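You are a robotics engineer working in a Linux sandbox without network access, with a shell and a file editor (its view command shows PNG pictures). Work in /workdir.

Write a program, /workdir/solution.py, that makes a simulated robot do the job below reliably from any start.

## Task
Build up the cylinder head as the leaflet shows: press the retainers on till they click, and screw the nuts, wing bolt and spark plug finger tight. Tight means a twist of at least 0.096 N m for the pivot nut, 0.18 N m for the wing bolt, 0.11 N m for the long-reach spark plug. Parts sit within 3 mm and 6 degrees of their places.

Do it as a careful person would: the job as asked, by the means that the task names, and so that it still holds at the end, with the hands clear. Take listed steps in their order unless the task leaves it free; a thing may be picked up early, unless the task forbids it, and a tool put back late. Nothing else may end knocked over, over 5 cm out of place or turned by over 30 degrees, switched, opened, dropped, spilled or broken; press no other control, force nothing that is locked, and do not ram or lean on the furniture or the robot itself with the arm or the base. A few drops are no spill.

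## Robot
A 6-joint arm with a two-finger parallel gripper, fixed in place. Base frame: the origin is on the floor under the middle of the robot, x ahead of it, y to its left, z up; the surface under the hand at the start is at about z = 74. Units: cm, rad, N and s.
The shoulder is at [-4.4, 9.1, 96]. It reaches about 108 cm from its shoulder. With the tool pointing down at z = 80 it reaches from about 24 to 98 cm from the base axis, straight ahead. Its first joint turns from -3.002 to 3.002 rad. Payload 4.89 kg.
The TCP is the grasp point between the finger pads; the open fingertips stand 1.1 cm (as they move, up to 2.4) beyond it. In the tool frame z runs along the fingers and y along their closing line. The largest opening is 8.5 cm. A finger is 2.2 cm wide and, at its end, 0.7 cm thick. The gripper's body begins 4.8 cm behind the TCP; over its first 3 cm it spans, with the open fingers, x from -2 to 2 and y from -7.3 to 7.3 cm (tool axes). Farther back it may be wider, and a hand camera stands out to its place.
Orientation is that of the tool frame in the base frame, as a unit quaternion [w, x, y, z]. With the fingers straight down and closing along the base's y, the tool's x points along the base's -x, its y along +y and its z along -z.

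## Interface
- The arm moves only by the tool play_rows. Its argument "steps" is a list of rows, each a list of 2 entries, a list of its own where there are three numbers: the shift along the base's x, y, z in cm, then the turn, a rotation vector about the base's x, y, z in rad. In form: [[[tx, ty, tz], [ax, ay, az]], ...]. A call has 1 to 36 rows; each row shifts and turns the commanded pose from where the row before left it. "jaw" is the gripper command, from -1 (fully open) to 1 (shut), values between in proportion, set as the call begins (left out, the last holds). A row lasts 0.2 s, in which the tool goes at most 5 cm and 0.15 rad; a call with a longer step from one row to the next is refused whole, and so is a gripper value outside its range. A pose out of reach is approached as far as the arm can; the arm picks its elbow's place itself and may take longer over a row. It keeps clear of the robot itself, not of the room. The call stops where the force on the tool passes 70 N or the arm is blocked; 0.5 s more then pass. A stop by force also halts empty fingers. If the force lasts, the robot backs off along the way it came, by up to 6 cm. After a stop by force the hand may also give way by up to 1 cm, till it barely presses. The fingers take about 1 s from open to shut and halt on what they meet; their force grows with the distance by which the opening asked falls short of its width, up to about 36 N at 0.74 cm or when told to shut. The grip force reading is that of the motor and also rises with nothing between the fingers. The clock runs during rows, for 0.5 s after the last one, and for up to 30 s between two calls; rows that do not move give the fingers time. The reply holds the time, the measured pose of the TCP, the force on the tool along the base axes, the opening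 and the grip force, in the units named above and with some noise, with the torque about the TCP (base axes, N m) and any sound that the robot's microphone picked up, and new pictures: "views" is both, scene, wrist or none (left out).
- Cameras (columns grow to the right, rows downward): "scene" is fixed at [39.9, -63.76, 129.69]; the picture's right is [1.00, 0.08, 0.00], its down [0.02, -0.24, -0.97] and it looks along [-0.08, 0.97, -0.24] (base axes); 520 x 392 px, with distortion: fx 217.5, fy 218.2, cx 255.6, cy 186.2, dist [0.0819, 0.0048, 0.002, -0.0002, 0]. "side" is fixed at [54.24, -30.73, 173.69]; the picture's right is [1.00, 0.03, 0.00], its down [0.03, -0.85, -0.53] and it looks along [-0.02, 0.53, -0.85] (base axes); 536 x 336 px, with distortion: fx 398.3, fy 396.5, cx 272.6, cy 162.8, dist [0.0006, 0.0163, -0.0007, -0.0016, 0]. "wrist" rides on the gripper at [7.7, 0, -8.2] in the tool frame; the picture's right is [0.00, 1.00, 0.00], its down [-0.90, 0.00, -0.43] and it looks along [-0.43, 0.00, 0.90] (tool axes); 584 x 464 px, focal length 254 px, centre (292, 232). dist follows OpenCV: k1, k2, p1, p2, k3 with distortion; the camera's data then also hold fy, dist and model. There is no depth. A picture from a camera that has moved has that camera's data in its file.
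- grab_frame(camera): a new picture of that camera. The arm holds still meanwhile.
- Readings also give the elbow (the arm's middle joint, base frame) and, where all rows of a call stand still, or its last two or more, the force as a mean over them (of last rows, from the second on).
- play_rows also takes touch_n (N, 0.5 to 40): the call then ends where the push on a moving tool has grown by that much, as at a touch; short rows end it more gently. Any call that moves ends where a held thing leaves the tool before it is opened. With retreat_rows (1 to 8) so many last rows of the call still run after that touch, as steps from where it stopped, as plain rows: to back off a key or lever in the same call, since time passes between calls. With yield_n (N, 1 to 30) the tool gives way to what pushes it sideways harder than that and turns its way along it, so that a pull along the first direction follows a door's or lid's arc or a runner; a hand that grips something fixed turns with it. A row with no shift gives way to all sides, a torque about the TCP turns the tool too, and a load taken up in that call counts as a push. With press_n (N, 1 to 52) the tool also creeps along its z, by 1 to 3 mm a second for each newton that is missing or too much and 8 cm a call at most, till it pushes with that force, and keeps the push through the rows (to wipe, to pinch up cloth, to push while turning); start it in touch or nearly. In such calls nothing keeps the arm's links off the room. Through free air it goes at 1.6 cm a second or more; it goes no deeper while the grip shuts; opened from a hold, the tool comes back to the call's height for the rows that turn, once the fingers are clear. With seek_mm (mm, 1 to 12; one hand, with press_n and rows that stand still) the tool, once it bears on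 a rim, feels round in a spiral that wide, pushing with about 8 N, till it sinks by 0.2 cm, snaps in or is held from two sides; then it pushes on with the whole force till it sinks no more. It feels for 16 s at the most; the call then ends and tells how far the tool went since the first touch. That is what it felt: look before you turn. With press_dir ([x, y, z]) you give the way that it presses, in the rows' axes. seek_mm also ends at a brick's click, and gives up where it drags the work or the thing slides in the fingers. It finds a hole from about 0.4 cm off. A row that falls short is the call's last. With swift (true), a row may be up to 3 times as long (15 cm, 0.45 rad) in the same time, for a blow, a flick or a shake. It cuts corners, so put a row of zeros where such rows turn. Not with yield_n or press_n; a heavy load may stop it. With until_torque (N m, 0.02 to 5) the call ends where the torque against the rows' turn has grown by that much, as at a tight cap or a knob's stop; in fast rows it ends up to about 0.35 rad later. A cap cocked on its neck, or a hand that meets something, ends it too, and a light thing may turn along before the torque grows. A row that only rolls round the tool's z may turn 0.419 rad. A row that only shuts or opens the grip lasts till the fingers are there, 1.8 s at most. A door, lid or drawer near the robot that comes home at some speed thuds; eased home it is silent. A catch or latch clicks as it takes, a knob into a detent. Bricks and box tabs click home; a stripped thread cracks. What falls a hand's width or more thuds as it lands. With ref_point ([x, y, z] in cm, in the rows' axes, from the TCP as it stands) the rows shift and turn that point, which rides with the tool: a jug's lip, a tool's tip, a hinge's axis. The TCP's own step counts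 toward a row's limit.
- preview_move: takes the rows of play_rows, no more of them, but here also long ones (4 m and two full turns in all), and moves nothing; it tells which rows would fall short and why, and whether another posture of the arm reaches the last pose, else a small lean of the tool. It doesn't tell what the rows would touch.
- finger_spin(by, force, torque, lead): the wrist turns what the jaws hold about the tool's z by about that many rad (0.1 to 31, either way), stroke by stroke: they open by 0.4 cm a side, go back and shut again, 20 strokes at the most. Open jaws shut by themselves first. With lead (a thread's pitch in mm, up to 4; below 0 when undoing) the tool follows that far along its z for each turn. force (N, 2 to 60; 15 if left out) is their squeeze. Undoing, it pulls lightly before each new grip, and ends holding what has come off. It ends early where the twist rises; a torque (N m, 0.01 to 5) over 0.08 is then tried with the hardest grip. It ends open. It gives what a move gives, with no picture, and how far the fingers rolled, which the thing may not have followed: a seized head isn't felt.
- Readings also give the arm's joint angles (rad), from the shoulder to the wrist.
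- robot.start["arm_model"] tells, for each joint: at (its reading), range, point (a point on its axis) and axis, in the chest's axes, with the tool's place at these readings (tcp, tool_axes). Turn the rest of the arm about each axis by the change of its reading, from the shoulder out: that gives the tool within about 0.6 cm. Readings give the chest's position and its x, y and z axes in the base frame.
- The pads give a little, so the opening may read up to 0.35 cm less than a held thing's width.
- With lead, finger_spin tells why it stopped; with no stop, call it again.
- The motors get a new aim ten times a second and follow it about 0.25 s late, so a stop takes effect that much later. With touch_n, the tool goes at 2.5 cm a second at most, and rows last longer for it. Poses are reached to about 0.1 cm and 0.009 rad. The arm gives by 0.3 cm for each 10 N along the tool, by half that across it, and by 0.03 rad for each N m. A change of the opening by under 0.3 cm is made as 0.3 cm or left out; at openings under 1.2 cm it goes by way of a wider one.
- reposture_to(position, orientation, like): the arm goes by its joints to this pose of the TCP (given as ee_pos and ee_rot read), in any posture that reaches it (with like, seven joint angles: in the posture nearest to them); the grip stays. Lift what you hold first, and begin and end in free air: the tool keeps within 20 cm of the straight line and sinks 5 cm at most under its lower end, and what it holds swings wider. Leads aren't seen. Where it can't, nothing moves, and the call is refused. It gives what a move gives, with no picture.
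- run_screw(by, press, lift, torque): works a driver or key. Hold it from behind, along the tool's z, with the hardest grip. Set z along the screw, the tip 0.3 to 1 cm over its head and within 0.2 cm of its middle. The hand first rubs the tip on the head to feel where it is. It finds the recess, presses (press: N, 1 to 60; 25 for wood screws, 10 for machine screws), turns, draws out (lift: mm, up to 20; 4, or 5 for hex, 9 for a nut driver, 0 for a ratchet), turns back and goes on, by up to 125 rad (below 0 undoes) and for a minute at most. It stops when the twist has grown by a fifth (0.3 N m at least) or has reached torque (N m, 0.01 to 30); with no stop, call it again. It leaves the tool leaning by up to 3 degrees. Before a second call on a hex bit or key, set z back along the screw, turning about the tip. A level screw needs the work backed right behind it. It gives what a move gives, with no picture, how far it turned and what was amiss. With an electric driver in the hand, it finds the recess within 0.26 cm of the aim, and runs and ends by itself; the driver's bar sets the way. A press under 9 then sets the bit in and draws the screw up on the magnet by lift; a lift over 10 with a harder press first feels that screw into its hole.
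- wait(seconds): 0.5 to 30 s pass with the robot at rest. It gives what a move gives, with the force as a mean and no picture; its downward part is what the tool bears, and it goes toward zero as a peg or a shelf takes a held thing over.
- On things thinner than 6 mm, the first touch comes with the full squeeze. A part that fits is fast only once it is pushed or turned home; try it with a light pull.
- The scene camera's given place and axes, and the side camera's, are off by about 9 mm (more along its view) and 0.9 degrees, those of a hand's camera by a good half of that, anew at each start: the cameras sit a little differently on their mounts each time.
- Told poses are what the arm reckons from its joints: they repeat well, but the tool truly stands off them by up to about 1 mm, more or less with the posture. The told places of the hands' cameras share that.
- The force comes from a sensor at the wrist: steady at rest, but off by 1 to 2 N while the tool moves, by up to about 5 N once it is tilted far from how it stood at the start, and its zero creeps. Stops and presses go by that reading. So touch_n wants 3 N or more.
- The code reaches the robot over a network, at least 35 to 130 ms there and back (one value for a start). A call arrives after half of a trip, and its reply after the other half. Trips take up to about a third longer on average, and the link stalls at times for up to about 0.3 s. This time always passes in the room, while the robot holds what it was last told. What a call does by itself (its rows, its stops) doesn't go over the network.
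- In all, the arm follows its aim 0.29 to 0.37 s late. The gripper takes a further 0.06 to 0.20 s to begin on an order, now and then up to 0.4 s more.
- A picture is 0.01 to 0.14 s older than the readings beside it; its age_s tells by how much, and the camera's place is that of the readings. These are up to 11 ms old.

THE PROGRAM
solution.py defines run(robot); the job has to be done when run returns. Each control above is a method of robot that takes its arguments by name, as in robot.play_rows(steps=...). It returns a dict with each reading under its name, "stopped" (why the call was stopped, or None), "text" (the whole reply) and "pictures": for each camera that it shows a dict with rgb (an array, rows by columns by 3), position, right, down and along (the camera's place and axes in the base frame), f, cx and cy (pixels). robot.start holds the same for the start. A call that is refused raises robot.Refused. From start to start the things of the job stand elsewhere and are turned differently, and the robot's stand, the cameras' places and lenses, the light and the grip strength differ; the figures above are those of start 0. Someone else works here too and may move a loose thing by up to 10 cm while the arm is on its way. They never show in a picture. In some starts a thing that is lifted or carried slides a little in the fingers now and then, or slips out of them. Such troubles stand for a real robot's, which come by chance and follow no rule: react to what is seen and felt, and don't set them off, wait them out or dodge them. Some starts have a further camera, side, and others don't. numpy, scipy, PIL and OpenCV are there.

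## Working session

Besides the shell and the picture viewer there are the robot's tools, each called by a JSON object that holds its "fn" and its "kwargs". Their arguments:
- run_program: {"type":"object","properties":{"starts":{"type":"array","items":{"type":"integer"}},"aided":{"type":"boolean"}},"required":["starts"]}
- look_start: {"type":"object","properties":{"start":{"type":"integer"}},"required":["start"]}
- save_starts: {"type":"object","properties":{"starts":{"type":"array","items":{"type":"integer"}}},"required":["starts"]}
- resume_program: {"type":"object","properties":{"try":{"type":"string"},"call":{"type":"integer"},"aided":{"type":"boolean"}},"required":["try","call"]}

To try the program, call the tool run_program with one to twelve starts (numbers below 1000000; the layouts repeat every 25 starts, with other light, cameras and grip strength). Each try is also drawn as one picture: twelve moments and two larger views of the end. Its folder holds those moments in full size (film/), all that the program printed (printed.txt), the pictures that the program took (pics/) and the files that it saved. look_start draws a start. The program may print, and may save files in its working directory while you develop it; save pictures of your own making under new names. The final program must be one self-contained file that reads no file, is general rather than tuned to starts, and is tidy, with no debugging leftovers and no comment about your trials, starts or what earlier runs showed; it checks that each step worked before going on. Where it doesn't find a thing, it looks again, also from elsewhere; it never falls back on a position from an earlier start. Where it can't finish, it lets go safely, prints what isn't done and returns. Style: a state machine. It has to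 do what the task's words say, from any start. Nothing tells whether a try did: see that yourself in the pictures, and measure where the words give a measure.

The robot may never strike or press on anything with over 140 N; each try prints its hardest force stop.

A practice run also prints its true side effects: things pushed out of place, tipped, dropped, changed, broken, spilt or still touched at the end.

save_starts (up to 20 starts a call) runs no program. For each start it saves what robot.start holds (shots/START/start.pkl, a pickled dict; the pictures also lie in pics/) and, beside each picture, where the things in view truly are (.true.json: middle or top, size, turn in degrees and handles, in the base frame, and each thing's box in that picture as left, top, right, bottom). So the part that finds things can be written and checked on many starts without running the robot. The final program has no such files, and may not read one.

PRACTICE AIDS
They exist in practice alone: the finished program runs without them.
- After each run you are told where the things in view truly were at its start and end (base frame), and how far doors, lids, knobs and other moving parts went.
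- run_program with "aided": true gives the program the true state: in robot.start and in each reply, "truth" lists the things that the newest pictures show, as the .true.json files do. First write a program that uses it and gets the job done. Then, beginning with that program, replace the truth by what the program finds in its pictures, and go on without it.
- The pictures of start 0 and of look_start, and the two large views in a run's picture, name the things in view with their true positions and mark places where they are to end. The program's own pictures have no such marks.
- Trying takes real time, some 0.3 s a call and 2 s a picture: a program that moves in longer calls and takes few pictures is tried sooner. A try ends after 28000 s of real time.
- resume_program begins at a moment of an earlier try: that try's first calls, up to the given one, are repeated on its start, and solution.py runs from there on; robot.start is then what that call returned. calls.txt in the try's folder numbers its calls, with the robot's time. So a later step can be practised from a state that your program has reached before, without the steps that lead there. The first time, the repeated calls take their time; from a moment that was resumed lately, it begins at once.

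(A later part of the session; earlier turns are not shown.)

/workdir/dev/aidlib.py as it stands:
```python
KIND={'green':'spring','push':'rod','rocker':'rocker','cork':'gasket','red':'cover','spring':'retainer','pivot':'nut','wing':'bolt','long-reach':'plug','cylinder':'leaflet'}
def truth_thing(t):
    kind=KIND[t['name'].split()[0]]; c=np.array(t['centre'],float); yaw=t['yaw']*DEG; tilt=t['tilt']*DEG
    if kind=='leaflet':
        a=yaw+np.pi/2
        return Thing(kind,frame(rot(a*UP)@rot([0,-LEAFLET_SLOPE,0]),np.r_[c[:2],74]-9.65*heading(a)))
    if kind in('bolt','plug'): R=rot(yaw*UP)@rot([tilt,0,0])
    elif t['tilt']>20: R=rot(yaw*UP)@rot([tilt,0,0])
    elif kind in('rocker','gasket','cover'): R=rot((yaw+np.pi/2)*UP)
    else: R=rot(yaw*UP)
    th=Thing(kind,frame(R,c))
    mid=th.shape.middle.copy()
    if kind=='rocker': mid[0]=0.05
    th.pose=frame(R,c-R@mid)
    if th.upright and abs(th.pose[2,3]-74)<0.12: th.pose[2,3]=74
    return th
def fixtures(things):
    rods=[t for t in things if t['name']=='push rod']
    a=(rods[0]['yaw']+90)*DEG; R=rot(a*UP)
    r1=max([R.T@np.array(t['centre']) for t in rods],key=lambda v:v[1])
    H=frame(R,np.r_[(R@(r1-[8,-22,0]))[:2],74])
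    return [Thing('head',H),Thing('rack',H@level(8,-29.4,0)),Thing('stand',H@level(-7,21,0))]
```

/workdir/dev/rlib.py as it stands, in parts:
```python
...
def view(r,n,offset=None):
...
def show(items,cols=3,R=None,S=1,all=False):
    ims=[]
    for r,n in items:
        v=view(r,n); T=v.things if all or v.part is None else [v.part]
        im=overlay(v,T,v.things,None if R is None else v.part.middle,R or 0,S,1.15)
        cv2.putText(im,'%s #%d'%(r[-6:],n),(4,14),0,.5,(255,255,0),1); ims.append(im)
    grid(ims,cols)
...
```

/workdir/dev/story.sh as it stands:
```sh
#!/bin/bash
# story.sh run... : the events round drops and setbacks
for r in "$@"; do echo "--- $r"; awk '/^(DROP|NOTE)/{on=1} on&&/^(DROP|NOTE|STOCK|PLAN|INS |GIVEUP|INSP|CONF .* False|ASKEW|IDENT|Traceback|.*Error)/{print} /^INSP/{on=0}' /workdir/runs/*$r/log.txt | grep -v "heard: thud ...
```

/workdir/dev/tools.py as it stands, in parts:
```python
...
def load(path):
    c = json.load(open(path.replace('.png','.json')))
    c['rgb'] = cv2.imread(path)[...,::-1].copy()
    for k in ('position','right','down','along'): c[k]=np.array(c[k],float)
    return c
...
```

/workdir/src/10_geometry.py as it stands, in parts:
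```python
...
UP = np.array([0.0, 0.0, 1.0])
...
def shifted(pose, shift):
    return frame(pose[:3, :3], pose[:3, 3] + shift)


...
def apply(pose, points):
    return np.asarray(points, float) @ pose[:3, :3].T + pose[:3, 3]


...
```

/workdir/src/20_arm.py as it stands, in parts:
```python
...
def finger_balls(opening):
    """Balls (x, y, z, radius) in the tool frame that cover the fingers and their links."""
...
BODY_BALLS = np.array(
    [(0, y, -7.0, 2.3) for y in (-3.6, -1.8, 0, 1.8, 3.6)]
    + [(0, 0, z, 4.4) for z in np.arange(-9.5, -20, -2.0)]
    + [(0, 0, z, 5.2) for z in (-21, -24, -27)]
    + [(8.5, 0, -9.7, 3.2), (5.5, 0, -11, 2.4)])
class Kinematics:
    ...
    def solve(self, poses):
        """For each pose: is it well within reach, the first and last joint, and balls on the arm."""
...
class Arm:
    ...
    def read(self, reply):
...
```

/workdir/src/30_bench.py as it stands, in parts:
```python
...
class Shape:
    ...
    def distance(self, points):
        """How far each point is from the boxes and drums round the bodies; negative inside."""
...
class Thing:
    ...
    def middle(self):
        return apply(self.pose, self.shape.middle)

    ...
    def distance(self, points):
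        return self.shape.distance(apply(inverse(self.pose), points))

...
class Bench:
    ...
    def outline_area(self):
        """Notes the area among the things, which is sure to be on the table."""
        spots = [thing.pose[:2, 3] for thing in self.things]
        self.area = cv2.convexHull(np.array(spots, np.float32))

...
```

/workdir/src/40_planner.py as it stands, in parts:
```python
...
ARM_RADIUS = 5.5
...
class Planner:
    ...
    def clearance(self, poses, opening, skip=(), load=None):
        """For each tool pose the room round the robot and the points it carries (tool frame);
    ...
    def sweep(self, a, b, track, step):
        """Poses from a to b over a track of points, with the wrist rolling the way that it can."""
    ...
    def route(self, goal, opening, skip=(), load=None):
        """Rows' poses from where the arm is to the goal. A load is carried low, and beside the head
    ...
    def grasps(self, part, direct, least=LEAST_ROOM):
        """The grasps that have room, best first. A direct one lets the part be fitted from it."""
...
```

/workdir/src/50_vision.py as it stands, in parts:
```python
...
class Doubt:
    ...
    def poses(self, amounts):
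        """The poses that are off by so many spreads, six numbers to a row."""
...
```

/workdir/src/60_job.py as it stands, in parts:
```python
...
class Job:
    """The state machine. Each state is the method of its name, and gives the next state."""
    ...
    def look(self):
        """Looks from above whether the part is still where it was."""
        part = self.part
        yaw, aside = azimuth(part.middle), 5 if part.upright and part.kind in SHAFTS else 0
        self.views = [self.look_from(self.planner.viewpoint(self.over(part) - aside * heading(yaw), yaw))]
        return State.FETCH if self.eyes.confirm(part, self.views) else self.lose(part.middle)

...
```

```bash
cd /workdir; W=100 dev/story.sh 035_start504 035_start508 035_start509 | cut -c1-1200
```

```text
--- 035_start504
DROP retainer 11/31 from (13.8,-19.2,9.1) lands [('(11.5,-22.5,0.4)', 0)] | NOTE put(retainer): dropped | ASKEW 0.7 err (-0.0,0.0,0.4) tilt 180/0 | IDENT #225 0.7  err (-0.0,0.0,0.1) tilt 0/0 | PLAN retainer -> table hold 0 tilt 12 cost 0.8 | INS retainer table 4 d(-0.0,-0.0,-0.0) | IDENT #248 0.7  err (-0.0,0.0,0.1) tilt 0/0 | PLAN retainer -> seat hold 0 tilt 0 cost 0.0 | INS retainer seat 4 d(0.0,0.0,0.0) | INSP retainer like 0.6 off(0.0,-0.0,0.0) | ASKEW none | STOCK rod 0.5 (64.3,40.2,79.3) [] | IDENT #332 0.6 askew err (5.9,-3.2,-4.8) tilt 90/0 | NOTE fetch(rod): push rod cannot be taken where it is | IDENT #342 0.4 askew err (7.0,-4.1,-5.1) tilt 90/0 | NOTE fetch(rod): push rod cannot be taken where it is | IDENT #352 0.3  err (0.3,2.7,-4.8) tilt 90/0 | NOTE fetch(rod): push rod cannot be taken where it is | IDENT #362 0.5  err (7.0,-3.9,-4.8) tilt 90/0 | NOTE fetch(rod): push rod cannot be taken where it is | IDENT #372 0.3  err (6.9,-3.8,-4.8) tilt 90/0 | NOTE fetch(rod): push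 rod cannot be taken where it is | IDENT #382 0.4  err (6.9,-3.8,-4.8) tilt 90/0 | NOTE fetch(rod): push rod cannot be taken where it is | IDENT #392 0.3  err (6.8,-3.6,-4.8) tilt 90/0 | NOTE fetch(ro
DROP nut 19/24 from (1.3,-3.8,19.4) lands [('(4.4,-7.5,1.3)', 0)] | NOTE put(nut): dropped | ASKEW 0.6 err (-0.1,0.0,0.0) tilt 1/0 | IDENT #686 0.6  err (-0.1,0.0,0.0) tilt 0/0 | NOTE fetch(nut): pivot nut cannot be taken where it is | IDENT #696 0.4  err (-0.0,0.0,0.0) tilt 0/0 | PLAN nut -> table hold 0 tilt 36 cost 7.4 | NOTE fetch(nut): arm was stopped on its way | IDENT #707 0.4  err (-0.0,0.0,0.0) tilt 0/0 | PLAN nut -> table hold 0 tilt 36 cost 7.4 | NOTE fetch(nut): arm was stopped on its way | IDENT #718 0.4  err (-0.0,0.0,0.0) tilt 0/0 | PLAN nut -> table hold 0 tilt 36 cost 7.3 | NOTE fetch(nut): arm was stopped on its way | IDENT #729 0.5  err (-0.0,0.0,0.0) tilt 0/0 | PLAN nut -> table hold 0 tilt 36 cost 7.4 | NOTE fetch(nut): arm was stopped on its way | IDENT #740 0.5  err (-0.0,-0.0,0.0) tilt 0/0 | PLAN nut -> table hold 0 tilt 36 cost 7.3 | NOTE fetch(nut): arm was stopped on its way | IDENT #751 0.4  err (-0.0,0.0,0.0) tilt 0/0 | PLAN nut -> table hold 0 tilt 36 cost 7.4 | NOTE fetch(nut): arm was stopped on its way | GIVEUP nut arm was stopped on its way | PLAN nut -> seat hold 1 tilt 0 cost 0.0
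DROP nut 26/31 from (-2.4,2.3,19.4) lands [('(-8.1,-0.2,0.5)', 0)] | NOTE put(nut): dropped | ASKEW 0.6 err (-0.0,-0.0,0.0) tilt 1/0 | IDENT #818 0.7  err (-0.0,-0.0,0.0) tilt 0/0 | PLAN nut -> table hold 3 tilt 24 cost 2.6 | PLAN nut -> table hold 3 tilt 24 cost 2.7 | INS nut table 4 d(-0.0,-0.0,-0.0) | IDENT #841 0.7  err (0.0,-0.0,0.0) tilt 0/0 | PLAN nut -> seat hold 1 tilt 0 cost 0.0 | NOTE fetch(nut): part slipped out of fingers | ASKEW 0.6 err (-0.0,-0.0,0.0) tilt 4/0 | IDENT #900 0.6  err (-0.0,-0.0,0.0) tilt 0/0 | PLAN nut -> seat hold 0 tilt 0 cost 0.0 | INS nut seat 4 d(0.0,-0.0,0.1) | INSP nut like 0.7 off(0.0,-0.0,-0.0)
DROP gasket 12/17 from (-2.7,3.8,18.8) lands [('(-4.9,5.3,6.6)', 60)] | NOTE put(gasket): dropped | NOTE recover(gasket): a pose was out of reach | GIVEUP gasket a pose was out of reach | PLAN cover -> seat hold 0 tilt 0 cost 0.0
DROP cover 7/23 from (16.3,7.6,15.5) lands [('(10.4,15.7,3.9)', 0)] | NOTE put(cover): dropped | ASKEW none | STOCK cover 0.8 (39.2,68.6,78.0) [] | IDENT #1114 0.8  err (-0.0,0.0,0.0) tilt 0/0 | PLAN cover -> seat hold 1 tilt 0 cost 0.0 | INS cover seat 53 d(0.3,0.2,1.2) | NOTE put(cover): rocker cover did not go into its place | INS cover seat 8 d(-0.1,-0.0,-0.3) | INSP cover like 0.8 off(-0.1,0.1,-0.4) | NOTE fetch(bolt): fingers met something beside wing bolt | IDENT #1212 0.5  err (-0.1,-0.0,0.0) tilt 85/85 | PLAN bolt -> rack hold 2 tilt 45 cost 0.0 | NOTE fetch(bolt): fingers met something beside wing bolt | IDENT #1226 0.5  err (-0.1,-0.0,0.0) tilt 85/85 | PLAN bolt -> table hold 1 tilt 0 cost 0.2
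DROP bolt 4/8 from (-9.0,-23.9,5.0) lands [('(-2.6,-19.8,0.6)', 85)] | NOTE put(bolt): dropped | ASKEW 0.4 err (-0.2,0.0,-0.0) tilt 85/85 | IDENT #1288 0.5  err (-0.1,-0.0,0.0) tilt 85/85 | PLAN bolt -> seat hold 1 tilt 45 cost 0.0 | NOTE fetch(bolt): fingers met something beside wing bolt | IDENT #1302 0.5  err (-0.1,-0.0,0.0) tilt 85/85 | PLAN bolt -> rack hold 2 tilt 45 cost 0.0 | NOTE fetch(bolt): fingers met something beside wing bolt | IDENT #1317 0.5  err (-0.1,-0.0,0.0) tilt 85/85 | PLAN bolt -> table hold 2 tilt 0 cost 0.4 | INS bolt table 4 d(0.0,-0.0,-0.3) | IDENT #1340 0.6  err (-0.1,-0.0,0.0) tilt 85/85 | PLAN bolt -> seat hold 1 tilt 45 cost 0.0 | INS bolt seat 5 d(0.1,-0.0,-0.1) | INSP bolt like 0.6 off(0.0,-0.0,-0.4)
DROP plug 14/25 from (-3.0,-29.3,5.5) lands [('(2.4,-33.6,0.9)', 90)] | NOTE put(plug): dropped | ASKEW 0.5 err (0.0,0.0,0.1) tilt 90/90 | IDENT #1573 0.6  err (0.0,0.0,0.1) tilt 90/90 | PLAN plug -> table hold 3 tilt 0 cost 0.6 | INS plug table 4 d(0.0,0.0,-0.0) | IDENT #1596 0.5  err (0.0,0.0,0.1) tilt 90/90 | PLAN plug -> seat hold 1 tilt 45 cost 0.0 | INS plug seat 4 d(0.1,-0.0,-0.0) | INSP plug like 0.5 off(-0.0,-0.0,0.0) | 
--- 035_start508
DROP spring 14/28 from (5.7,-17.7,7.9) lands [('(-0.6,-16.0,1.1)', 90)] | NOTE put(spring): dropped | ASKEW 0.7 err (0.0,-0.0,-0.0) tilt 90/90 | IDENT #131 0.6  err (0.0,-0.0,-0.0) tilt 90/90 | PLAN spring -> table hold 1 tilt 0 cost 0.8 | PLAN spring -> table hold 1 tilt 0 cost 0.7 | INS spring table 4 d(0.0,0.0,-0.1) | IDENT #154 0.7  err (0.0,-0.0,-0.0) tilt 89/90 | PLAN spring -> table hold 1 tilt 49 cost 5.2 | PLAN spring -> table hold 1 tilt 49 cost 5.1 | NOTE fetch(spring): fingers met something beside valve spring | IDENT #169 0.7  err (0.0,-0.0,-0.0) tilt 89/90 | PLAN spring -> table hold 1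 tilt 49 cost 8.2 | NOTE fetch(spring): fingers met something beside valve spring | IDENT #184 0.7  err (0.0,-0.0,-0.0) tilt 89/90 | PLAN spring -> table hold 1 tilt 49 cost 11.3 | NOTE fetch(spring): fingers met something beside valve spring | IDENT #199 0.7  err (0.0,0.0,-0.0) tilt 89/90 | PLAN spring -> table hold 1 tilt 49 cost 14.3 | PLAN spring -> table hold 1 tilt 49 cost 14.2 | NOTE fetch(spring): fingers met something beside valve spring | IDENT #214 0.7  err (0.0,-0.0,-0.0) tilt 89/90 | PLAN spring -> table hold 1 tilt 49 cost 17.4 | NOTE fetch(spring): fingers met something be
DROP rod 7/29 from (-7.7,-14.6,9.3) lands [('(-7.0,-15.0,0.3)', 90)] | NOTE put(rod): dropped | ASKEW 0.6 err (-0.0,0.0,0.0) tilt 95/90 | IDENT #390 0.5  err (0.0,0.0,0.0) tilt 90/90 | PLAN rod -> seat hold 1 tilt 45 cost 0.2 | INS rod seat 5 d(0.0,-0.0,0.7) | INSP rod like 0.4 off(-0.0,0.0,0.0)
DROP nut 6/29 from (15.9,4.1,4.9) lands [('(-8.9,-22.3,0.6)', 0)] | NOTE put(nut): dropped | STOCK bolt 0.4 (77.9,1.2,74.7) ['nut'] | ASKEW none | STOCK nut 0.3 (52.2,-32.3,74.6) [] | IDENT #581 0.5  err (0.1,-0.0,0.0) tilt 0/0 | PLAN nut -> seat hold 1 tilt 0 cost 0.0 | INS nut seat 4 d(-0.0,-0.0,0.1) | INSP nut like 0.7 off(0.0,-0.0,-0.0)
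DROP gasket 4/33 from (-10.5,20.3,4.5) lands [('(-9.0,21.1,1.1)', 6)] | NOTE put(gasket): dropped | ASKEW 0.3 err (0.3,-0.4,0.4) tilt 12/6 | IDENT #834 0.0 askew err (0.3,-0.4,0.4) tilt 12/6 | ASKEW none | STOCK gasket 0.3 (59.4,-16.4,74.1) [] | IDENT #884 0.9  err (7.4,-27.5,-0.9) tilt 0/6 | NOTE fetch(gasket): cover gasket cannot be taken where it is | IDENT #894 0.9  err (7.4,-27.6,-0.9) tilt 0/6 | NOTE fetch(gasket): cover gasket cannot be taken where it is | IDENT #904 0.9  err (7.4,-27.6,-0.9) tilt 0/6 | NOTE fetch(gasket): cover gasket cannot be taken where it is | IDENT #914 0.9  err (7.4,-27.6,-0.9) tilt 0/6 | NOTE fetch(gasket): cover gasket cannot be taken where it is | IDENT #924 0.9  err (7.4,-27.5,-0.9) tilt 0/6 | NOTE fetch(gasket): cover gasket cannot be taken where it is | IDENT #934 0.9  err (7.4,-27.6,-0.9) tilt 0/6 | NOTE fetch(gasket): cover gasket cannot be taken where it is | GIVEUP gasket cover gasket cannot be taken where it is | PLAN cover -> seat hold 1 tilt 0 cost 0.0 | INS cover seat 4 d(-0.0,-0.1,-0.3) | INSP cover like 0.8 off(0.0,-0.0,-0.4) | 
--- 035_start509
DROP spring 5/19 from (13.5,5.2,5.6) lands [('(8.5,9.9,1.2)', 0)] | NOTE put(spring): dropped | ASKEW 0.8 err (0.0,-0.1,-0.0) tilt 2/0 | IDENT #127 0.9  err (0.0,-0.1,0.0) tilt 0/0 | PLAN spring -> seat hold 0 tilt 0 cost 1.1 | INS spring seat 4 d(0.0,0.0,0.0) | INSP spring like 0.8 off(0.0,0.0,0.0)
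DROP retainer 2/14 from (11.1,-13.2,4.8) lands [('(10.4,-17.1,0.5)', 180)] | NOTE put(retainer): dropped | ASKEW 0.8 err (-0.0,-0.1,0.1) tilt 179/180 | IDENT #238 0.8  err (-0.0,-0.1,0.0) tilt 180/180 | PLAN retainer -> table hold 1 tilt 0 cost 0.2 | INS retainer table 4 d(0.0,0.0,-0.0) | IDENT #261 0.8  err (-0.0,-0.1,0.0) tilt 180/180 | PLAN retainer -> table hold 1 tilt 0 cost 0.2 | INS retainer table 4 d(-0.0,-0.0,-0.0) | IDENT #284 0.8  err (-0.0,-0.1,0.0) tilt 180/180 | PLAN retainer -> table hold 1 tilt 48 cost 3.5 | PLAN retainer -> table hold 1 tilt 48 cost 3.4 | INS retainer table 4 d(-0.0,0.0,0.2) | IDENT #307 0.6  err (-0.0,-0.0,0.0) tilt 89/90 | PLAN retainer -> table hold 0 tilt 24 cost 3.9 | PLAN retainer -> table hold 0 tilt 24 cost 3.8 | NOTE put(retainer): there is no room to put spring retainer down | GIVEUP retainer there is no room to put spring retainer down | PLAN retainer -> seat hold 0 tilt 0 cost 0.0 | INS retainer seat 4 d(0.0,0.0,0.1) | INSP retainer like 0.7 off(-0.0,0.0,0.1)
DROP rod 10/21 from (5.0,-8.5,17.7) lands [('(8.1,-10.8,5.3)', 0)] | NOTE put(rod): dropped | ASKEW 0.5 err (0.0,-0.0,-0.0) tilt 0/0 | IDENT #419 0.5  err (0.0,-0.0,-0.0) tilt 0/0 | PLAN rod -> seat hold 0 tilt 0 cost 0.0 | INS rod seat 5 d(0.0,-0.0,-0.0) | INSP rod like 0.4 off(-0.0,-0.0,0.0)
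DROP rocker 32/35 from (12.0,-15.0,5.0) lands [('(13.7,-15.0,0.9)', 90)] | NOTE put(rocker): dropped | ASKEW 0.4 err (0.0,0.1,0.4) tilt 113/90 | IDENT #558 0.4  err (0.0,-0.1,-0.2) tilt 0/90 | PLAN rocker -> seat hold 0 tilt 0 cost 0.0 | NOTE fetch(rocker): fingers did not close on rocker arm | IDENT #575 0.4 askew err (0.0,-0.0,-0.1) tilt 6/90 | PLAN rocker -> table hold 1 tilt 0 cost 0.2 | NOTE fetch(rocker): fingers did not close on rocker arm | IDENT #592 0.4 askew err (0.0,-0.0,-0.1) tilt 10/90 | PLAN rocker -> table hold 3 tilt 0 cost 0.6 | INS rocker table 4 d(-0.0,0.0,0.2) | IDENT #615 0.4  err (0.0,-0.0,-0.2) tilt 0/90 | PLAN rocker -> seat hold 0 tilt 0 cost 0.8 | PLAN rocker -> seat hold 0 tilt 0 cost 0.9 | NOTE fetch(rocker): fingers did not close on rocker arm | IDENT #632 0.4  err (0.0,-0.1,-0.2) tilt 0/90 | PLAN rocker -> table hold 0 tilt 0 cost 0.0 | NOTE fetch(rocker): fingers did not close on rocker arm | IDENT #649 0.4  err (0.0,-0.0,-0.2) tilt 0/90 | PLAN rocker -> table hold 3 tilt 0 cost 0.6 | INS rocker table 4 d(0.0,-0.0,0.4) | IDENT #672 0.3  err (0.1,-0.1,-0.2) tilt 0/90 | PLAN rocker -> seat hold 0 tilt 0 cost 0.0 | NOTE fetch(rocker): fingers did not cl
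DROP cover 7/16 from (6.0,14.2,21.1) lands [('(8.3,16.3,4.0)', 180)] | NOTE put(cover): dropped | ASKEW none | STOCK cover 0.6 (69.4,16.1,78.1) [] | IDENT #960 0.9  err (0.0,-0.1,0.1) tilt 180/180 | NOTE fetch(cover): rocker cover cannot be taken where it is | IDENT #970 0.9  err (0.0,-0.1,0.1) tilt 180/180 | NOTE fetch(cover): rocker cover cannot be taken where it is | IDENT #980 0.9  err (0.0,-0.1,0.1) tilt 180/180 | NOTE fetch(cover): rocker cover cannot be taken where it is | IDENT #990 0.9  err (0.0,-0.1,0.1) tilt 180/180 | NOTE fetch(cover): rocker cover cannot be taken where it is | IDENT #1000 0.9  err (0.0,-0.1,0.1) tilt 180/180 | NOTE fetch(cover): rocker cover cannot be taken where it is | IDENT #1010 0.9  err (0.0,-0.1,0.1) tilt 180/180 | NOTE fetch(cover): rocker cover cannot be taken where it is | IDENT #1020 0.9  err (0.0,-0.1,0.1) tilt 180/180 | NOTE fetch(cover): rocker cover cannot be taken where it is | GIVEUP cover rocker cover cannot be taken where it is | PLAN bolt -> table hold 4 tilt 17 cost 5.0 | NOTE fetch(bolt): there is no free way for arm | IDENT #1034 0.5 askew err (0.0,0.0,0.0) tilt 85/85 | PLAN bolt -> table hold 4 tilt 27 cost 6.2 | PLAN bolt -> tab
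DROP bolt 26/40 from (-3.1,-22.3,15.1) lands [('(-0.4,-23.0,0.7)', 85)] | NOTE put(bolt): dropped | ASKEW 0.5 err (0.1,-0.0,-0.1) tilt 83/85 | IDENT #1103 0.5  err (0.1,-0.1,0.0) tilt 85/85 | PLAN bolt -> seat hold 1 tilt 45 cost 0.0 | NOTE fetch(bolt): fingers did not close on wing bolt | IDENT #1121 0.5  err (0.1,-0.0,0.0) tilt 85/85 | PLAN bolt -> seat hold 1 tilt 45 cost 0.0 | NOTE fetch(bolt): fingers did not close on wing bolt | IDENT #1139 0.5  err (0.0,-0.1,0.0) tilt 85/85 | PLAN bolt -> seat hold 2 tilt 38 cost 1.5 | NOTE fetch(bolt): there is no free way for arm | IDENT #1149 0.5  err (0.0,-0.1,0.0) tilt 85/85 | PLAN bolt -> seat hold 2 tilt 38 cost 1.5 | NOTE fetch(bolt): there is no free way for arm | GIVEUP bolt there is no free way for arm | PLAN plug -> table hold 1 tilt 0 cost 0.2 | NOTE fetch(plug): fingers met something beside spark plug | IDENT #1168 0.6  err (0.0,-0.1,0.0) tilt 90/90 | PLAN plug -> table hold 1 tilt 0 cost 0.2 | NOTE fetch(plug): fingers met something beside spark plug | IDENT #1183 0.6  err (0.0,-0.1,0.0) tilt 90/90 | PLAN plug -> table hold 3 tilt 0 cost 0.6 | INS plug table 4 d(-0.0,0.0,-0.0) | IDENT #1206 0.6  err (-0.0,-0.0,0.0) tilt 90/90 
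```

```bash
cd /workdir; cat dev/rlib.py; grep -h "CONF rod" runs/035_*/log.txt | head -30; grep -n "CONF rod False" -B4 runs/035_start504/log.txt | head -12 | cut -c1-170
```

```text
import sys,pickle,glob,time,os; sys.path.insert(0,'dev')
for f in sorted(glob.glob('src/[1-9]*.py'))+['dev/aidlib.py']: exec(compile(open(f).read(),f,'exec'))
exec(open('dev/vlib.py').read().split("def overlay")[1].join(["def overlay",""]).split("def others")[0])
np.set_printoptions(precision=2,suppress=True,linewidth=200)
def rundir(r): return glob.glob('runs/%s'%r)[0] if '_' in r else r
_c={}
def recs(r):
    if r not in _c: _c.clear(); _c[r]=pickle.load(open('runs/%s/views.pkl'%r,'rb'))
    return _c[r]
def view(r,n,offset=None):
    R=recs(r); d=[x for x in R if x['n']==n][0]; cam=Camera()
    for x in R:
        if x['n']<=n:
            p=x['pic']; cam.mounts.append(inverse(x['pose'])@frame(Rotation.from_matrix(np.array([p['right'],p['down'],p['along']]).T).as_matrix(),p['position']))
    p=dict(d['pic']); p['rgb']=cv2.imdecode(p['rgb'],1)
    v=View(cam,p,d['pose'],d['width']); cam.offset=d['offset'].copy() if offset is None else offset
    v.n=n; v.truth=d['truth']; v.held=d['held']; v.state=d['state']; v.table=d['table']; v.things=[]; v.part=None; v.width=d['width']
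    for k,pose,fitted,me in d['things']:
        t=Thing(k,pose); t.fitted=fitted; v.things.append(t)
        if me: v.part=t
    if v.held is not None and v.part: v.part.pose=v.tool@v.held
    return v
def show(items,cols=3,R=None,S=1,all=False):
    ims=[]
    for r,n in items:
        v=view(r,n); T=v.things if all or v.part is None else [v.part]
        im=overlay(v,T,v.things,None if R is None else v.part.middle,R or 0,S,1.15)
        cv2.putText(im,'%s #%d'%(r[-6:],n),(4,14),0,.5,(255,255,0),1); ims.append(im)
    grid(ims,cols)
def changes_at(r,n):
    """Changes of the compare state that began at call n."""
    R=recs(r); after=[]
    for d in R:
        if d['n']>n:
            if d['state']!='compare': break
            after.append(d)
    out=[]; b=Bench(after[0]['table']); V=[view(r,d['n']) for d in after]; b.things=V[0].things
    for d,v in zip(after,V):
        c=[x for x in R if x['n']<n and x['state'] in('check','survey') and np.linalg.norm(x['pose']-d['pose'])<.35]
        ok=[x for x in c if x['state']=='survey' or R[R.index(x) if 0 else [y['n'] for y in R].index(x['n'])]]
        ref=None
        for x in c[::-1]:
            nxt=[y for y in R if y['n']>x['n'] and y['state'] not in('check','survey','orient')][0]
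            if x['state']=='survey' or nxt['state']=='look': ref=x; break
        st=view(r,nxt['n']); bv=view(r,ref['n'],v.camera.offset)
        if ref['state']=='survey': bv.camera=v.camera
        ch=Change(bv,st.things,v,b); ch.before=bv; out.append(ch)
    return out,b
def true_part(r,n,kind,b):
    T={}
    for d in recs(r):
        if n-12<d['n']<n+30 and d['state'] in('search','compare'):
            for t in d['truth']:
                if KIND.get(t['name'].split()[0])==kind and all(np.linalg.norm(t['centre']-x.middle)>.7 for x in b.all(kind)): T=t
    return T
CONF rod True like 0.45 moved(-0.04,0.02,-0.00) err (-0.04,-0.08,0.08) tilt 1/0
CONF rod True like 0.57 moved(0.02,-0.03,0.01) err (-0.02,-0.11,0.08) tilt 0/0
CONF rod True like 0.72 moved(-0.04,0.01,0.00) err (0.03,0.01,-0.01) tilt 90/90
CONF rod True like 0.45 moved(-0.01,-0.03,-0.00) err (0.09,-0.11,0.06) tilt 0/0
CONF rod True like 0.59 moved(-0.01,0.03,0.01) err (0.08,-0.07,0.07) tilt 0/0
CONF rod True like 0.75 moved(0.04,0.05,-0.15) err (3.55,-0.70,-0.07) tilt 90/90
CONF rod True like 0.82 moved(-0.01,-0.01,0.03) err (3.59,-0.80,0.01) tilt 90/90
CONF rod True like 0.78 moved(-0.05,0.05,-0.02) err (3.56,-0.71,-0.04) tilt 89/90
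CONF rod True like 0.74 moved(-0.05,0.04,0.04) err (3.51,-0.67,0.01) tilt 89/90
CONF rod True like 0.71 moved(-0.03,-0.02,0.14) err (3.57,-0.79,0.12) tilt 90/90
CONF rod True like 0.55 moved(-0.01,0.01,0.02) err (3.57,-0.78,0.14) tilt 90/90
CONF rod True like 0.57 moved(0.01,0.02,-0.07) err (3.63,-0.77,-0.09) tilt 91/90
CONF rod True like 0.71 moved(-0.01,-0.01,0.05) err (3.60,-0.80,0.04) tilt 90/90
CONF rod True like 0.51 moved(0.05,0.04,0.05) err (3.69,-0.74,0.03) tilt 91/90
CONF rod True like 0.55 moved(-0.03,-0.02,-0.00) err (-0.01,0.03,0.03) tilt 0/0
CONF rod True like 0.62 moved(0.02,0.03,0.01) err (0.01,0.06,0.04) tilt 0/0
CONF rod True like 0.58 moved(-0.01,0.00,0.00) err (0.01,0.06,0.07) tilt 0/0
CONF rod True like 0.67 moved(-0.01,0.00,0.00) err (-0.00,0.06,0.08) tilt 0/0
CONF rod True like 0.50 moved(-0.02,0.04,-0.00) err (-0.02,0.15,0.01) tilt 1/0
CONF rod True like 0.51 moved(0.00,-0.03,0.01) err (-0.02,0.12,0.02) tilt 0/0
CONF rod True like 0.70 moved(0.01,-0.00,0.00) err (-0.00,-0.03,-0.03) tilt 90/90
CONF rod True like 0.62 moved(0.01,0.02,-0.00) err (-0.00,0.13,0.03) tilt 1/0
CONF rod True like 0.56 moved(0.00,-0.03,0.00) err (-0.00,0.10,0.03) tilt 0/0
CONF rod False like -0.14 moved(-0.15,0.04,-0.01) err (-0.17,0.01,0.18) tilt 1/0
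CONF rod False like -0.04 moved(-0.12,0.01,-0.01) err (-0.14,0.00,0.20) tilt 1/0
CONF rod True like 0.23 moved(-0.02,0.07,-0.06) err (0.40,-7.23,-4.92) tilt 88/0
CONF rod False like 0.19 moved(0.01,-0.02,0.01) err (0.41,-7.24,-4.91) tilt 87/0
CONF rod True like 0.52 moved(-0.02,0.04,-0.00) err (0.02,0.07,0.11) tilt 1/0
CONF rod True like 0.61 moved(-0.00,-0.05,0.01) err (0.02,0.02,0.12) tilt 0/0
CONF rod True like 0.72 moved(-0.11,0.06,-0.00) err (-0.03,0.06,0.02) tilt 90/90
360-== choose #280 rod cpu 66
361-== look #280 rod cpu 66
362-    #281 t758 n26 {'jaw': -1.0} p(66.57,41.70,95.26) w8.53 f(-0.30,-0.90,0.30) tq0.01 r-0.14  
363-    #282 t759 n1 {'views': 'wrist'} p(66.57,41.70,95.27) w8.53 f(-0.16,-1.06,0.25) tq0.01 r-0.14  
364:CONF rod False like -0.14 moved(-0.15,0.04,-0.01) err (-0.17,0.01,0.18) tilt 1/0
--
533-== choose #404 rod cpu 84
534-== look #404 rod cpu 84
535-    #405 t1064 n28 {'jaw': -1.0} p(69.88,38.48,95.33) w8.53 f(0.10,-1.40,0.30) tq0.00 r-0.14  
536-    #406 t1065 n1 {'views': 'wrist'} p(69.88,38.48,95.33) w8.53 f(0.16,-1.25,0.42) tq0.01 r-0.14  
537:CONF rod False like -0.04 moved(-0.12,0.01,-0.01) err (-0.14,0.00,0.20) tilt 1/0
--
```

```bash
cd /workdir; sed -n '/def overlay/,/def others/p' dev/vlib.py; cat > /tmp/a.py <<'EOF'
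exec(open('dev/rlib.py').read())
show([('035_start504',282),('035_start504',406)],2)
EOF
python /tmp/a.py
```

```text
def overlay(v,things,others=(),centre=None,R=60,S=4,gain=1.3):
    if centre is None: im=v.rgb; o=np.zeros(2)
    else:
        c=np.round(v.project(centre)); o=c-R
        im=cv2.getRectSubPix(v.rgb,(2*R+1,2*R+1),tuple(map(float,c)))
    im=np.clip(cv2.resize(im,None,fx=S,fy=S,interpolation=cv2.INTER_CUBIC)*gain,0,255).astype(np.uint8)
    for t in things:
        ol=Outline(t,v,[x for x in others if x is not t])
        for p in (v.project(apply(t.pose,ol.points))-o+.5)*S-.5:
            cv2.circle(im,(int(round(p[0])),int(round(p[1]))),1 if S>1.5 else 0,(0,255,255),-1)
    return im
def grid(ims,cols,out='/tmp/a.png'):
    h=max(i.shape[0] for i in ims); w=max(i.shape[1] for i in ims); rows=-(-len(ims)//cols)
    S=np.zeros((rows*h,cols*w,3),np.uint8)
    for k,im in enumerate(ims): S[k//cols*h:k//cols*h+im.shape[0],k%cols*w:k%cols*w+im.shape[1]]=im
    cv2.imwrite(out,S[...,::-1])
def others(things,t): return [x for x in things if x is not t]
```

View /tmp/a.png

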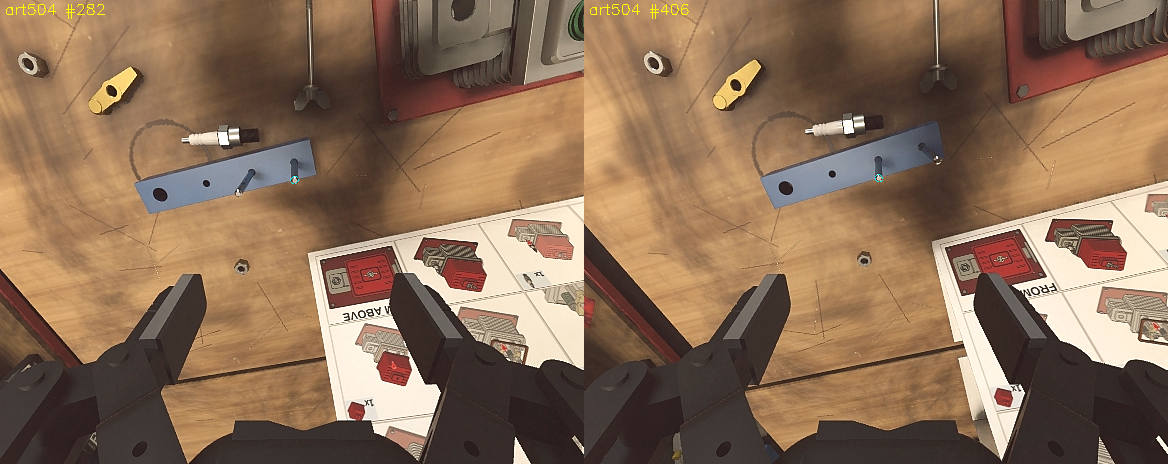

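```bash
cd /workdir; sed -i 's/5 if part.upright and part.kind in SHAFTS else 0/12 if part.upright and part.kind in SHAFTS else 0/' src/60_job.py; grep -n "DROP bolt" -B9 -A9 runs/035_start501/log.txt | cut -c1-190; grep -n "DROP gasket" -B4 -A6 runs/035_start504/log.txt | cut -c1-190;  grep -m3 -i "out of reach" runs/035_start501/calls.txt runs/035_start504/calls.txt | cut -c1-400
```

```text
1316-    #1020 t2575 n8 {'jaw': 0.6705882352941177} p(80.60,-23.74,81.88) w1.36 f(1.30,0.20,1.60) tq0.03 r1.21  
1317-    #1021 t2578 n11 {'touch_n': 4.0} p(80.68,-23.67,77.79) w1.36 f(1.90,0.70,1.20) tq0.07 r1.22  
1318-    #1022 t2580 n7 {'touch_n': 4.0} p(80.54,-23.71,76.85) w1.36 f(2.10,1.50,1.20) tq0.12 r1.21  
1319-    #1023 t2582 n1 {'jaw': 1.0} p(80.54,-23.71,76.86) w0.51 f(1.52,1.45,1.76) tq0.10 r1.21  
1320-    #1024 t2583 n1  p(80.54,-23.71,76.86) w0.51 f(1.40,1.55,2.12) tq0.11 r1.21  
1321-    #1025 t2585 n8 {'touch_n': 15} p(80.58,-23.71,80.90) w0.51 f(1.30,1.30,0.60) tq0.05 r1.21  
1322-== put #1025 bolt cpu 155
1323-    #1026 t2588 n5 {'jaw': 0.668235294117647} p(80.60,-23.72,85.66) w1.39 f(0.68,0.56,1.20) tq0.04 r1.22  
1324-    #1027 t2589 n3 {'views': 'scene'} p(80.60,-23.72,85.66) w1.39 f(0.65,0.44,1.01) tq0.05 r1.22  
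1325:DROP bolt 0/29 from (8.75,-2.94,9.55) lands [('(10.97,-1.78,0.75)', 85)]
1326-NOTE put(bolt): dropped
1327-== recover #1027 bolt cpu 157
1328-    #1028 t2591 n3  p(80.60,-23.71,88.62) w1.39 f(1.60,0.80,0.70) tq0.03 r1.22  
1329-== search #1028 bolt cpu 157
1330-NOTE search bolt
1331-NOTE search(bolt): there is no room to look from
1332-== recover #1028 bolt cpu 176
1333-    #1029 t2611 n1 {'jaw': 0.4847058823529412} p(80.60,-23.71,88.61) w2.21 f(1.97,0.88,0.75) tq0.04 r1.22  
1334-    #1030 t2613 n8  p(80.63,-23.70,93.67) w2.21 f(1.50,0.40,0.30) tq0.02 r1.22  
1316-    #995 t2579 n11  p(30.20,48.47,95.13) w0.64 f(-2.30,-1.40,0.70) tq0.05 r-1.46  
1317-    #996 t2581 n6 {'jaw': 0.6376470588235295} p(34.86,47.44,95.10) w1.60 f(-2.08,-1.22,0.84) tq0.05 r-1.56  ['heard: thud']
1318-NOTE heard: thud
1319-    #997 t2582 n3 {'views': 'scene'} p(34.86,47.44,95.10) w1.60 f(-2.23,-1.06,0.81) tq0.05 r-1.56  
1320:DROP gasket 12/17 from (-2.74,3.82,18.87) lands [('(-4.94,5.35,6.67)', 60)]
1321-NOTE put(gasket): dropped
1322-== recover #997 gasket cpu 174
1323-    #998 t2584 n3  p(34.84,47.49,98.09) w1.60 f(-2.20,-1.50,1.00) tq0.02 r-1.55  
1324-== search #998 gasket cpu 174
1325-NOTE search gasket
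1326-NOTE search(gasket): there is no room to look from
```

```bash
cd /workdir; grep -A40 "DROP bolt" runs/035_start501/log.txt | grep -v "^==" | tail -28| cut -c1-120
```

```text
DROP bolt 0/29 from (8.75,-2.94,9.55) lands [('(10.97,-1.78,0.75)', 85)]
NOTE put(bolt): dropped
    #1028 t2591 n3  p(80.60,-23.71,88.62) w1.39 f(1.60,0.80,0.70) tq0.03 r1.22  
NOTE search bolt
NOTE search(bolt): there is no room to look from
    #1029 t2611 n1 {'jaw': 0.4847058823529412} p(80.60,-23.71,88.61) w2.21 f(1.97,0.88,0.75) tq0.04 r1.22  
    #1030 t2613 n8  p(80.63,-23.70,93.67) w2.21 f(1.50,0.40,0.30) tq0.02 r1.22  
NOTE search bolt
NOTE search(bolt): there is no room to look from
    #1031 t2626 n1 {'jaw': 0.29176470588235304} p(80.62,-23.70,93.68) w2.99 f(1.49,0.76,0.45) tq0.04 r1.22  
    #1032 t2628 n8  p(80.57,-23.69,98.57) w2.99 f(1.20,0.30,0.60) tq0.01 r1.22  
NOTE search bolt
NOTE search(bolt): there is no room to look from
    #1033 t2633 n1 {'jaw': 0.1082352941176471} p(80.55,-23.68,98.56) w3.81 f(1.13,0.35,0.53) tq0.01 r1.22  
    #1034 t2634 n8  p(80.42,-23.70,99.19) w3.81 f(1.60,0.70,1.40) tq0.05 r1.21  
NOTE recover(bolt): a pose was out of reach
    #1035 t2636 n1 {'jaw': -0.08470588235294119} p(80.42,-23.70,99.19) w4.59 f(1.83,0.76,1.21) tq0.04 r1.21  
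    #1036 t2637 n8  p(80.32,-23.60,99.87) w4.59 f(1.20,1.20,0.50) tq0.06 r1.21  
NOTE recover(bolt): a pose was out of reach
    #1037 t2638 n1 {'jaw': -0.2682352941176469} p(80.32,-23.60,99.87) w5.41 f(0.98,1.20,0.33) tq0.07 r1.21  
    #1038 t2639 n8  p(80.16,-23.62,100.39) w5.41 f(0.80,1.80,1.00) tq0.09 r1.21  
NOTE recover(bolt): a pose was out of reach
    #1039 t2641 n1 {'jaw': -0.4611764705882353} p(80.16,-23.62,100.38) w6.19 f(0.95,1.59,1.18) tq0.08 r1.21  
    #1040 t2642 n8  p(80.03,-23.56,100.98) w6.19 f(1.70,1.00,0.80) tq0.05 r1.21  
NOTE recover(bolt): a pose was out of reach
    #1041 t2643 n1 {'jaw': -0.6447058823529412} p(80.03,-23.56,100.98) w7.00 f(1.48,1.06,1.00) tq0.05 r1.21  
    #1042 t2644 n8  p(79.92,-23.53,101.53) w7.00 f(1.70,2.10,0.50) tq0.11 r1.21  
NOTE recover(bolt): a pose was out of reach
```

```bash
cd /workdir; for r in 503 509; do grep -B5 "no free way" runs/035_start$r/log.txt | grep -v "^CONF" | cut -c1-130 | head -42; echo; done
```

```text
    #1259 t3415 n20 {'jaw': -1.0} p(42.39,-20.57,93.94) w8.53 f(0.70,1.50,-1.50) tq0.01 r-2.74  
    #1260 t3416 n1 {'views': 'wrist'} p(42.39,-20.57,93.95) w8.53 f(0.80,1.41,-1.45) tq0.02 r-2.74  
IDENT #1260 0.47  err (0.08,0.03,-0.01) tilt 85/85
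== fetch #1260 bolt cpu 481
PLAN bolt -> table hold 2 tilt 27 open 2.2 cost 3.6 cpu 2.2
NOTE fetch(bolt): there is no free way for the arm
--
NOTE put(bolt): there is no room to put the wing bolt down
== recover #1280 bolt cpu 503
    #1281 t3500 n4  p(41.35,-21.08,85.09) w0.55 f(2.20,1.80,-3.80) tq0.00 r-1.38  
== set_down #1281 bolt cpu 503
== put #1281 bolt cpu 503
NOTE put(bolt): there is no free way for the arm
== recover #1281 bolt cpu 507
    #1282 t3505 n4  p(41.30,-21.05,87.04) w0.55 f(1.90,2.00,-3.80) tq-0.02 r-1.38  
== set_down #1282 bolt cpu 507
== put #1282 bolt cpu 507
NOTE put(bolt): there is no free way for the arm
== recover #1282 bolt cpu 510
    #1283 t3510 n4  p(41.33,-21.05,89.06) w0.55 f(2.10,1.60,-4.20) tq0.02 r-1.38  
== set_down #1283 bolt cpu 510
== put #1283 bolt cpu 510
NOTE put(bolt): there is no free way for the arm
== recover #1283 bolt cpu 514
    #1284 t3515 n4  p(41.33,-21.04,91.02) w0.55 f(2.20,2.00,-4.10) tq0.00 r-1.38  
== set_down #1284 bolt cpu 514
== put #1284 bolt cpu 514
NOTE put(bolt): there is no free way for the arm
== finish #1284 bolt cpu 517
GIVEUP bolt there is no free way for the arm
    #1285 t3520 n1 {'jaw': -0.8823529411764706} p(41.33,-21.05,91.01) w8.03 f(2.02,1.89,-3.78) tq-0.01 r-1.38  ['heard: thud']
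NOTE heard: thud
== choose #1285 plug cpu 517
== look #1285 plug cpu 517
NOTE look(plug): there is no free way for the arm
--
    #1406 t3859 n19 {'touch_n': 9.0} p(59.54,-19.78,87.90) w1.19 f(2.40,2.30,-3.30) tq-0.06 r-1.38 stopped in row 19: the force on
INS plug seat calls 4 d(0.03,-0.05,0.02)
    #1407 t3860 n1 {'jaw': 0.5529411764705883} p(59.55,-19.79,87.90) w1.88 f(2.26,2.33,-4.10) tq-0.06 r-1.38  
    #1408 t3862 n6  p(57.37,-20.99,90.29) w1.88 f(2.20,2.50,-4.50) tq-0.09 r-1.46  
== fasten #1408 plug cpu 558
NOTE fasten(plug): there is no free way for the arm

    #1023 t2621 n20 {'jaw': -1.0} p(65.13,-31.07,86.99) w8.52 f(-0.10,1.10,-0.10) tq-0.01 r-0.24  
    #1024 t2622 n1 {'views': 'wrist'} p(65.12,-31.07,86.97) w8.52 f(0.06,1.24,-0.20) tq-0.01 r-0.24  
== fetch #1024 bolt cpu 492
PLAN bolt -> table hold 4 tilt 17 open 2.2 cost 5.0 cpu 0.3
NOTE fetch(bolt): there is no free way for the arm
--
    #1138 t2968 n20 {'jaw': -1.0} p(60.82,-21.54,90.03) w8.48 f(-1.08,1.07,-0.43) tq-0.02 r-2.61  
    #1139 t2968 n1 {'views': 'wrist'} p(60.82,-21.54,90.03) w8.48 f(-1.20,1.09,-0.48) tq-0.01 r-2.61  
IDENT #1139 0.56  err (0.05,-0.13,0.02) tilt 85/85
== fetch #1139 bolt cpu 561
PLAN bolt -> seat hold 2 tilt 38 open 2.2 cost 1.5 cpu 0.1
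NOTE fetch(bolt): there is no free way for the arm
--
    #1148 t3004 n20 {'jaw': -1.0} p(57.99,-20.62,89.98) w8.48 f(-0.10,1.00,-0.90) tq0.00 r2.07  
    #1149 t3005 n1 {'views': 'wrist'} p(57.99,-20.62,89.98) w8.48 f(-0.25,0.84,-0.77) tq0.00 r2.07  
IDENT #1149 0.56  err (0.07,-0.14,0.03) tilt 85/85
== fetch #1149 bolt cpu 573
PLAN bolt -> seat hold 2 tilt 38 open 2.2 cost 1.5 cpu 0.1
NOTE fetch(bolt): there is no free way for the arm
== recover #1149 bolt cpu 575
    #1150 t3018 n1 {'jaw': -1.0} p(57.99,-20.62,89.98) w8.48 f(-0.30,0.78,-0.82) tq0.00 r2.07  
    #1151 t3020 n8  p(57.98,-20.62,94.98) w8.48 f(-1.00,1.00,-0.70) tq-0.06 r2.07  
== finish #1151 bolt cpu 575
GIVEUP bolt there is no free way for the arm
```

```bash
cd /workdir; cat >> dev/rlib.py <<'EOF'
class Rb: pass
def job_at(r,n):
    """A job in the state of the record n."""
    v=view(r,n); rb=Rb(); rb.start=pickle.load(open('shots/%d/start.pkl'%(int(r.split('start')[1])%25),'rb'))
    J=Job(rb); J.bench.things=v.things; J.bench.table=v.table; J.bench.outline_area(); J.arm.pose=v.tool; J.arm.width=v.width; J.part=v.part; J.eyes.camera=v.camera
    J.arm.roll=J.arm.kinematics.solve([v.tool])[2][0]
    while J.part is not None and J.steps[0].kind!=J.part.kind: J.steps.pop(0)
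    return J
def why(J,poses):
    K=J.arm.kinematics; poses=np.asarray(poses); fine,first,last,links=K.solve(poses); along=poses[:,:3,2]
    out=np.stack([np.cos(first),np.sin(first),0*first],1); side=np.cross(UP,out); w=links[:,0]-K.base
    for p,f,l,s,ww,o in zip(poses,fine,last,(side*along).sum(1),w,out): print(p[:3,3],'tilt %.0f'%np.degrees(np.arccos(-p[2,2])),f,'last %.2f side %.2f fwd %.0f reach %.1f/%.1f'%(l,s,ww@o,np.hypot(ww@o,ww[2]),K.upper+K.fore))
EOF
cat > /tmp/a.py <<'EOF'
exec(open('dev/rlib.py').read())
for r,n in (('035_start503',1260),('035_start509',1139),('035_start509',1024)):
    J=job_at(r,n); J.planner.grasps(J.part,False)
    for g in J.planner.grasps(J.part,False)+J.planner.grasps(J.part,True):
        ready=shifted(g.pose,5*UP)
        try: J.planner.route(ready,g.opening)
        except NoWay:
            print(r,'fail'); P=J.planner.sweep(J.arm.pose,ready,[],4.); why(J,P[::max(1,len(P)//6)]); why(J,[ready]); print(J.planner.clearance(P,g.opening)); break
EOF
python /tmp/a.py
```

```text
035_start503 fail
[ 42.42 -20.54  93.97] tilt 0 True last -2.74 side -0.00 fwd 30 reach 37.0/81.7
[ 42.27 -20.73  92.14] tilt 3 True last -2.55 side 0.06 fwd 29 reach 35.0/81.7
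[ 42.13 -20.91  90.3 ] tilt 7 True last -2.37 side 0.12 fwd 28 reach 33.0/81.7
[ 41.99 -21.1   88.47] tilt 11 True last -2.19 side 0.18 fwd 27 reach 31.2/81.7
[ 41.85 -21.29  86.64] tilt 14 True last -2.01 side 0.24 fwd 26 reach 29.4/81.7
[ 41.7  -21.48  84.81] tilt 18 True last -1.84 side 0.31 fwd 25 reach 27.8/81.7
[ 41.56 -21.66  82.98] tilt 22 True last -1.66 side 0.37 fwd 25 reach 26.3/81.7
[ 41.47 -21.79  81.76] tilt 24 True last -1.54 side 0.41 fwd 24 reach 25.5/81.7
[ 1.74  1.79  1.64  1.31  1.    0.77  0.41  0.06 -0.67 -1.34 -1.85 -2.21 -1.98 -1.32 -0.84 -0.65 -0.34  0.06  0.53  0.94  1.38]
035_start509 fail
[ 60.78 -21.56  90.03] tilt 0 True last -2.61 side -0.01 fwd 47 reach 50.8/81.7
[ 60.58 -21.58  88.65] tilt 6 True last -2.23 side 0.02 fwd 45 reach 47.4/81.7
[ 60.38 -21.6   87.27] tilt 12 True last -1.85 side 0.05 fwd 42 reach 44.0/81.7
[ 60.18 -21.62  85.89] tilt 18 True last -1.47 side 0.09 fwd 40 reach 40.8/81.7
[ 59.99 -21.63  84.5 ] tilt 24 True last -1.08 side 0.13 fwd 37 reach 37.9/81.7
[ 59.79 -21.65  83.12] tilt 30 True last -0.70 side 0.17 fwd 35 reach 35.3/81.7
[ 59.59 -21.67  81.74] tilt 36 True last -0.30 side 0.21 fwd 33 reach 33.2/81.7
[ 59.59 -21.67  81.74] tilt 36 True last -0.30 side 0.21 fwd 33 reach 33.2/81.7
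[ 0.25  0.27  0.3   0.37  0.45  0.51  0.48  0.49  0.52  0.58  0.68  0.63  0.46  0.32  0.2   0.11  0.06 -0.   -0.03 -0.02  0.03  0.1   0.21  0.35  0.51  0.69  0.88  1.09  1.31  1.55  1.79]
```

```bash
cd /workdir; cat >> dev/rlib.py <<'EOF'
def nearest(J,pose,opening):
    balls=np.vstack([finger_balls(opening),BODY_BALLS]); links=J.arm.kinematics.solve([pose])[3][0]
    P=np.vstack([apply(pose,balls[:,:3]),links]); R=np.r_[balls[:,3],np.full(len(links),ARM_RADIUS)]
    o=[(float((t.distance(P)-R).min()),t.kind,int((t.distance(P)-R).argmin())-len(P)) for t in J.bench.things]
    return ['%.2f %s ball%d'%x for x in sorted(o)[:2]],'table %.2f'%(P[:,2]-R-J.bench.table).min()
EOF
cat > /tmp/a.py <<'EOF'
exec(open('dev/rlib.py').read())
for r,n in (('035_start503',1260),('035_start509',1139)):
    J=job_at(r,n); print(nearest(J,J.arm.pose,2.2),nearest(J,J.arm.pose,8.5)); print([(t.kind,t.middle) for t in J.bench.things if not t.fitted or t.middle[2]<80])
EOF
python /tmp/a.py
```

```text
(['1.74 nut ball-117', '10.47 cover ball-107'], 'table 17.54') (['3.91 nut ball-152', '11.55 cover ball-108'], 'table 18.85')
[('leaflet', array([ 98.05, -18.9 ,  80.41])), ('head', array([ 60.98, -11.99,  81.94])), ('rack', array([ 68.9 , -39.38,  75.45])), ('stand', array([54.26, 11.05, 74.65])), ('plug', array([ 67.83, -14.58,  75.73])), ('retainer', array([ 51.98, -30.89,  74.48])), ('cover', array([42.52, -4.74, 79.04])), ('bolt', array([ 42.69, -21.27,  74.69]))]
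(['0.25 retainer ball-36', '10.34 head ball-107'], 'table 13.56') (['2.74 retainer ball-88', '10.16 head ball-107'], 'table 14.86')
[('leaflet', array([100.98,  -1.77,  80.51])), ('head', array([61.01, -2.14, 82.  ])), ('rack', array([ 68.88, -29.58,  75.53])), ('stand', array([54.01, 20.94, 74.7 ])), ('plug', array([ 62.86, -30.62,  75.07])), ('rocker', array([ 73.07, -15.13,  74.66])), ('cover', array([69.4 , 16.2 , 78.13])), ('bolt', array([ 61.11, -22.21,  74.72]))]
```

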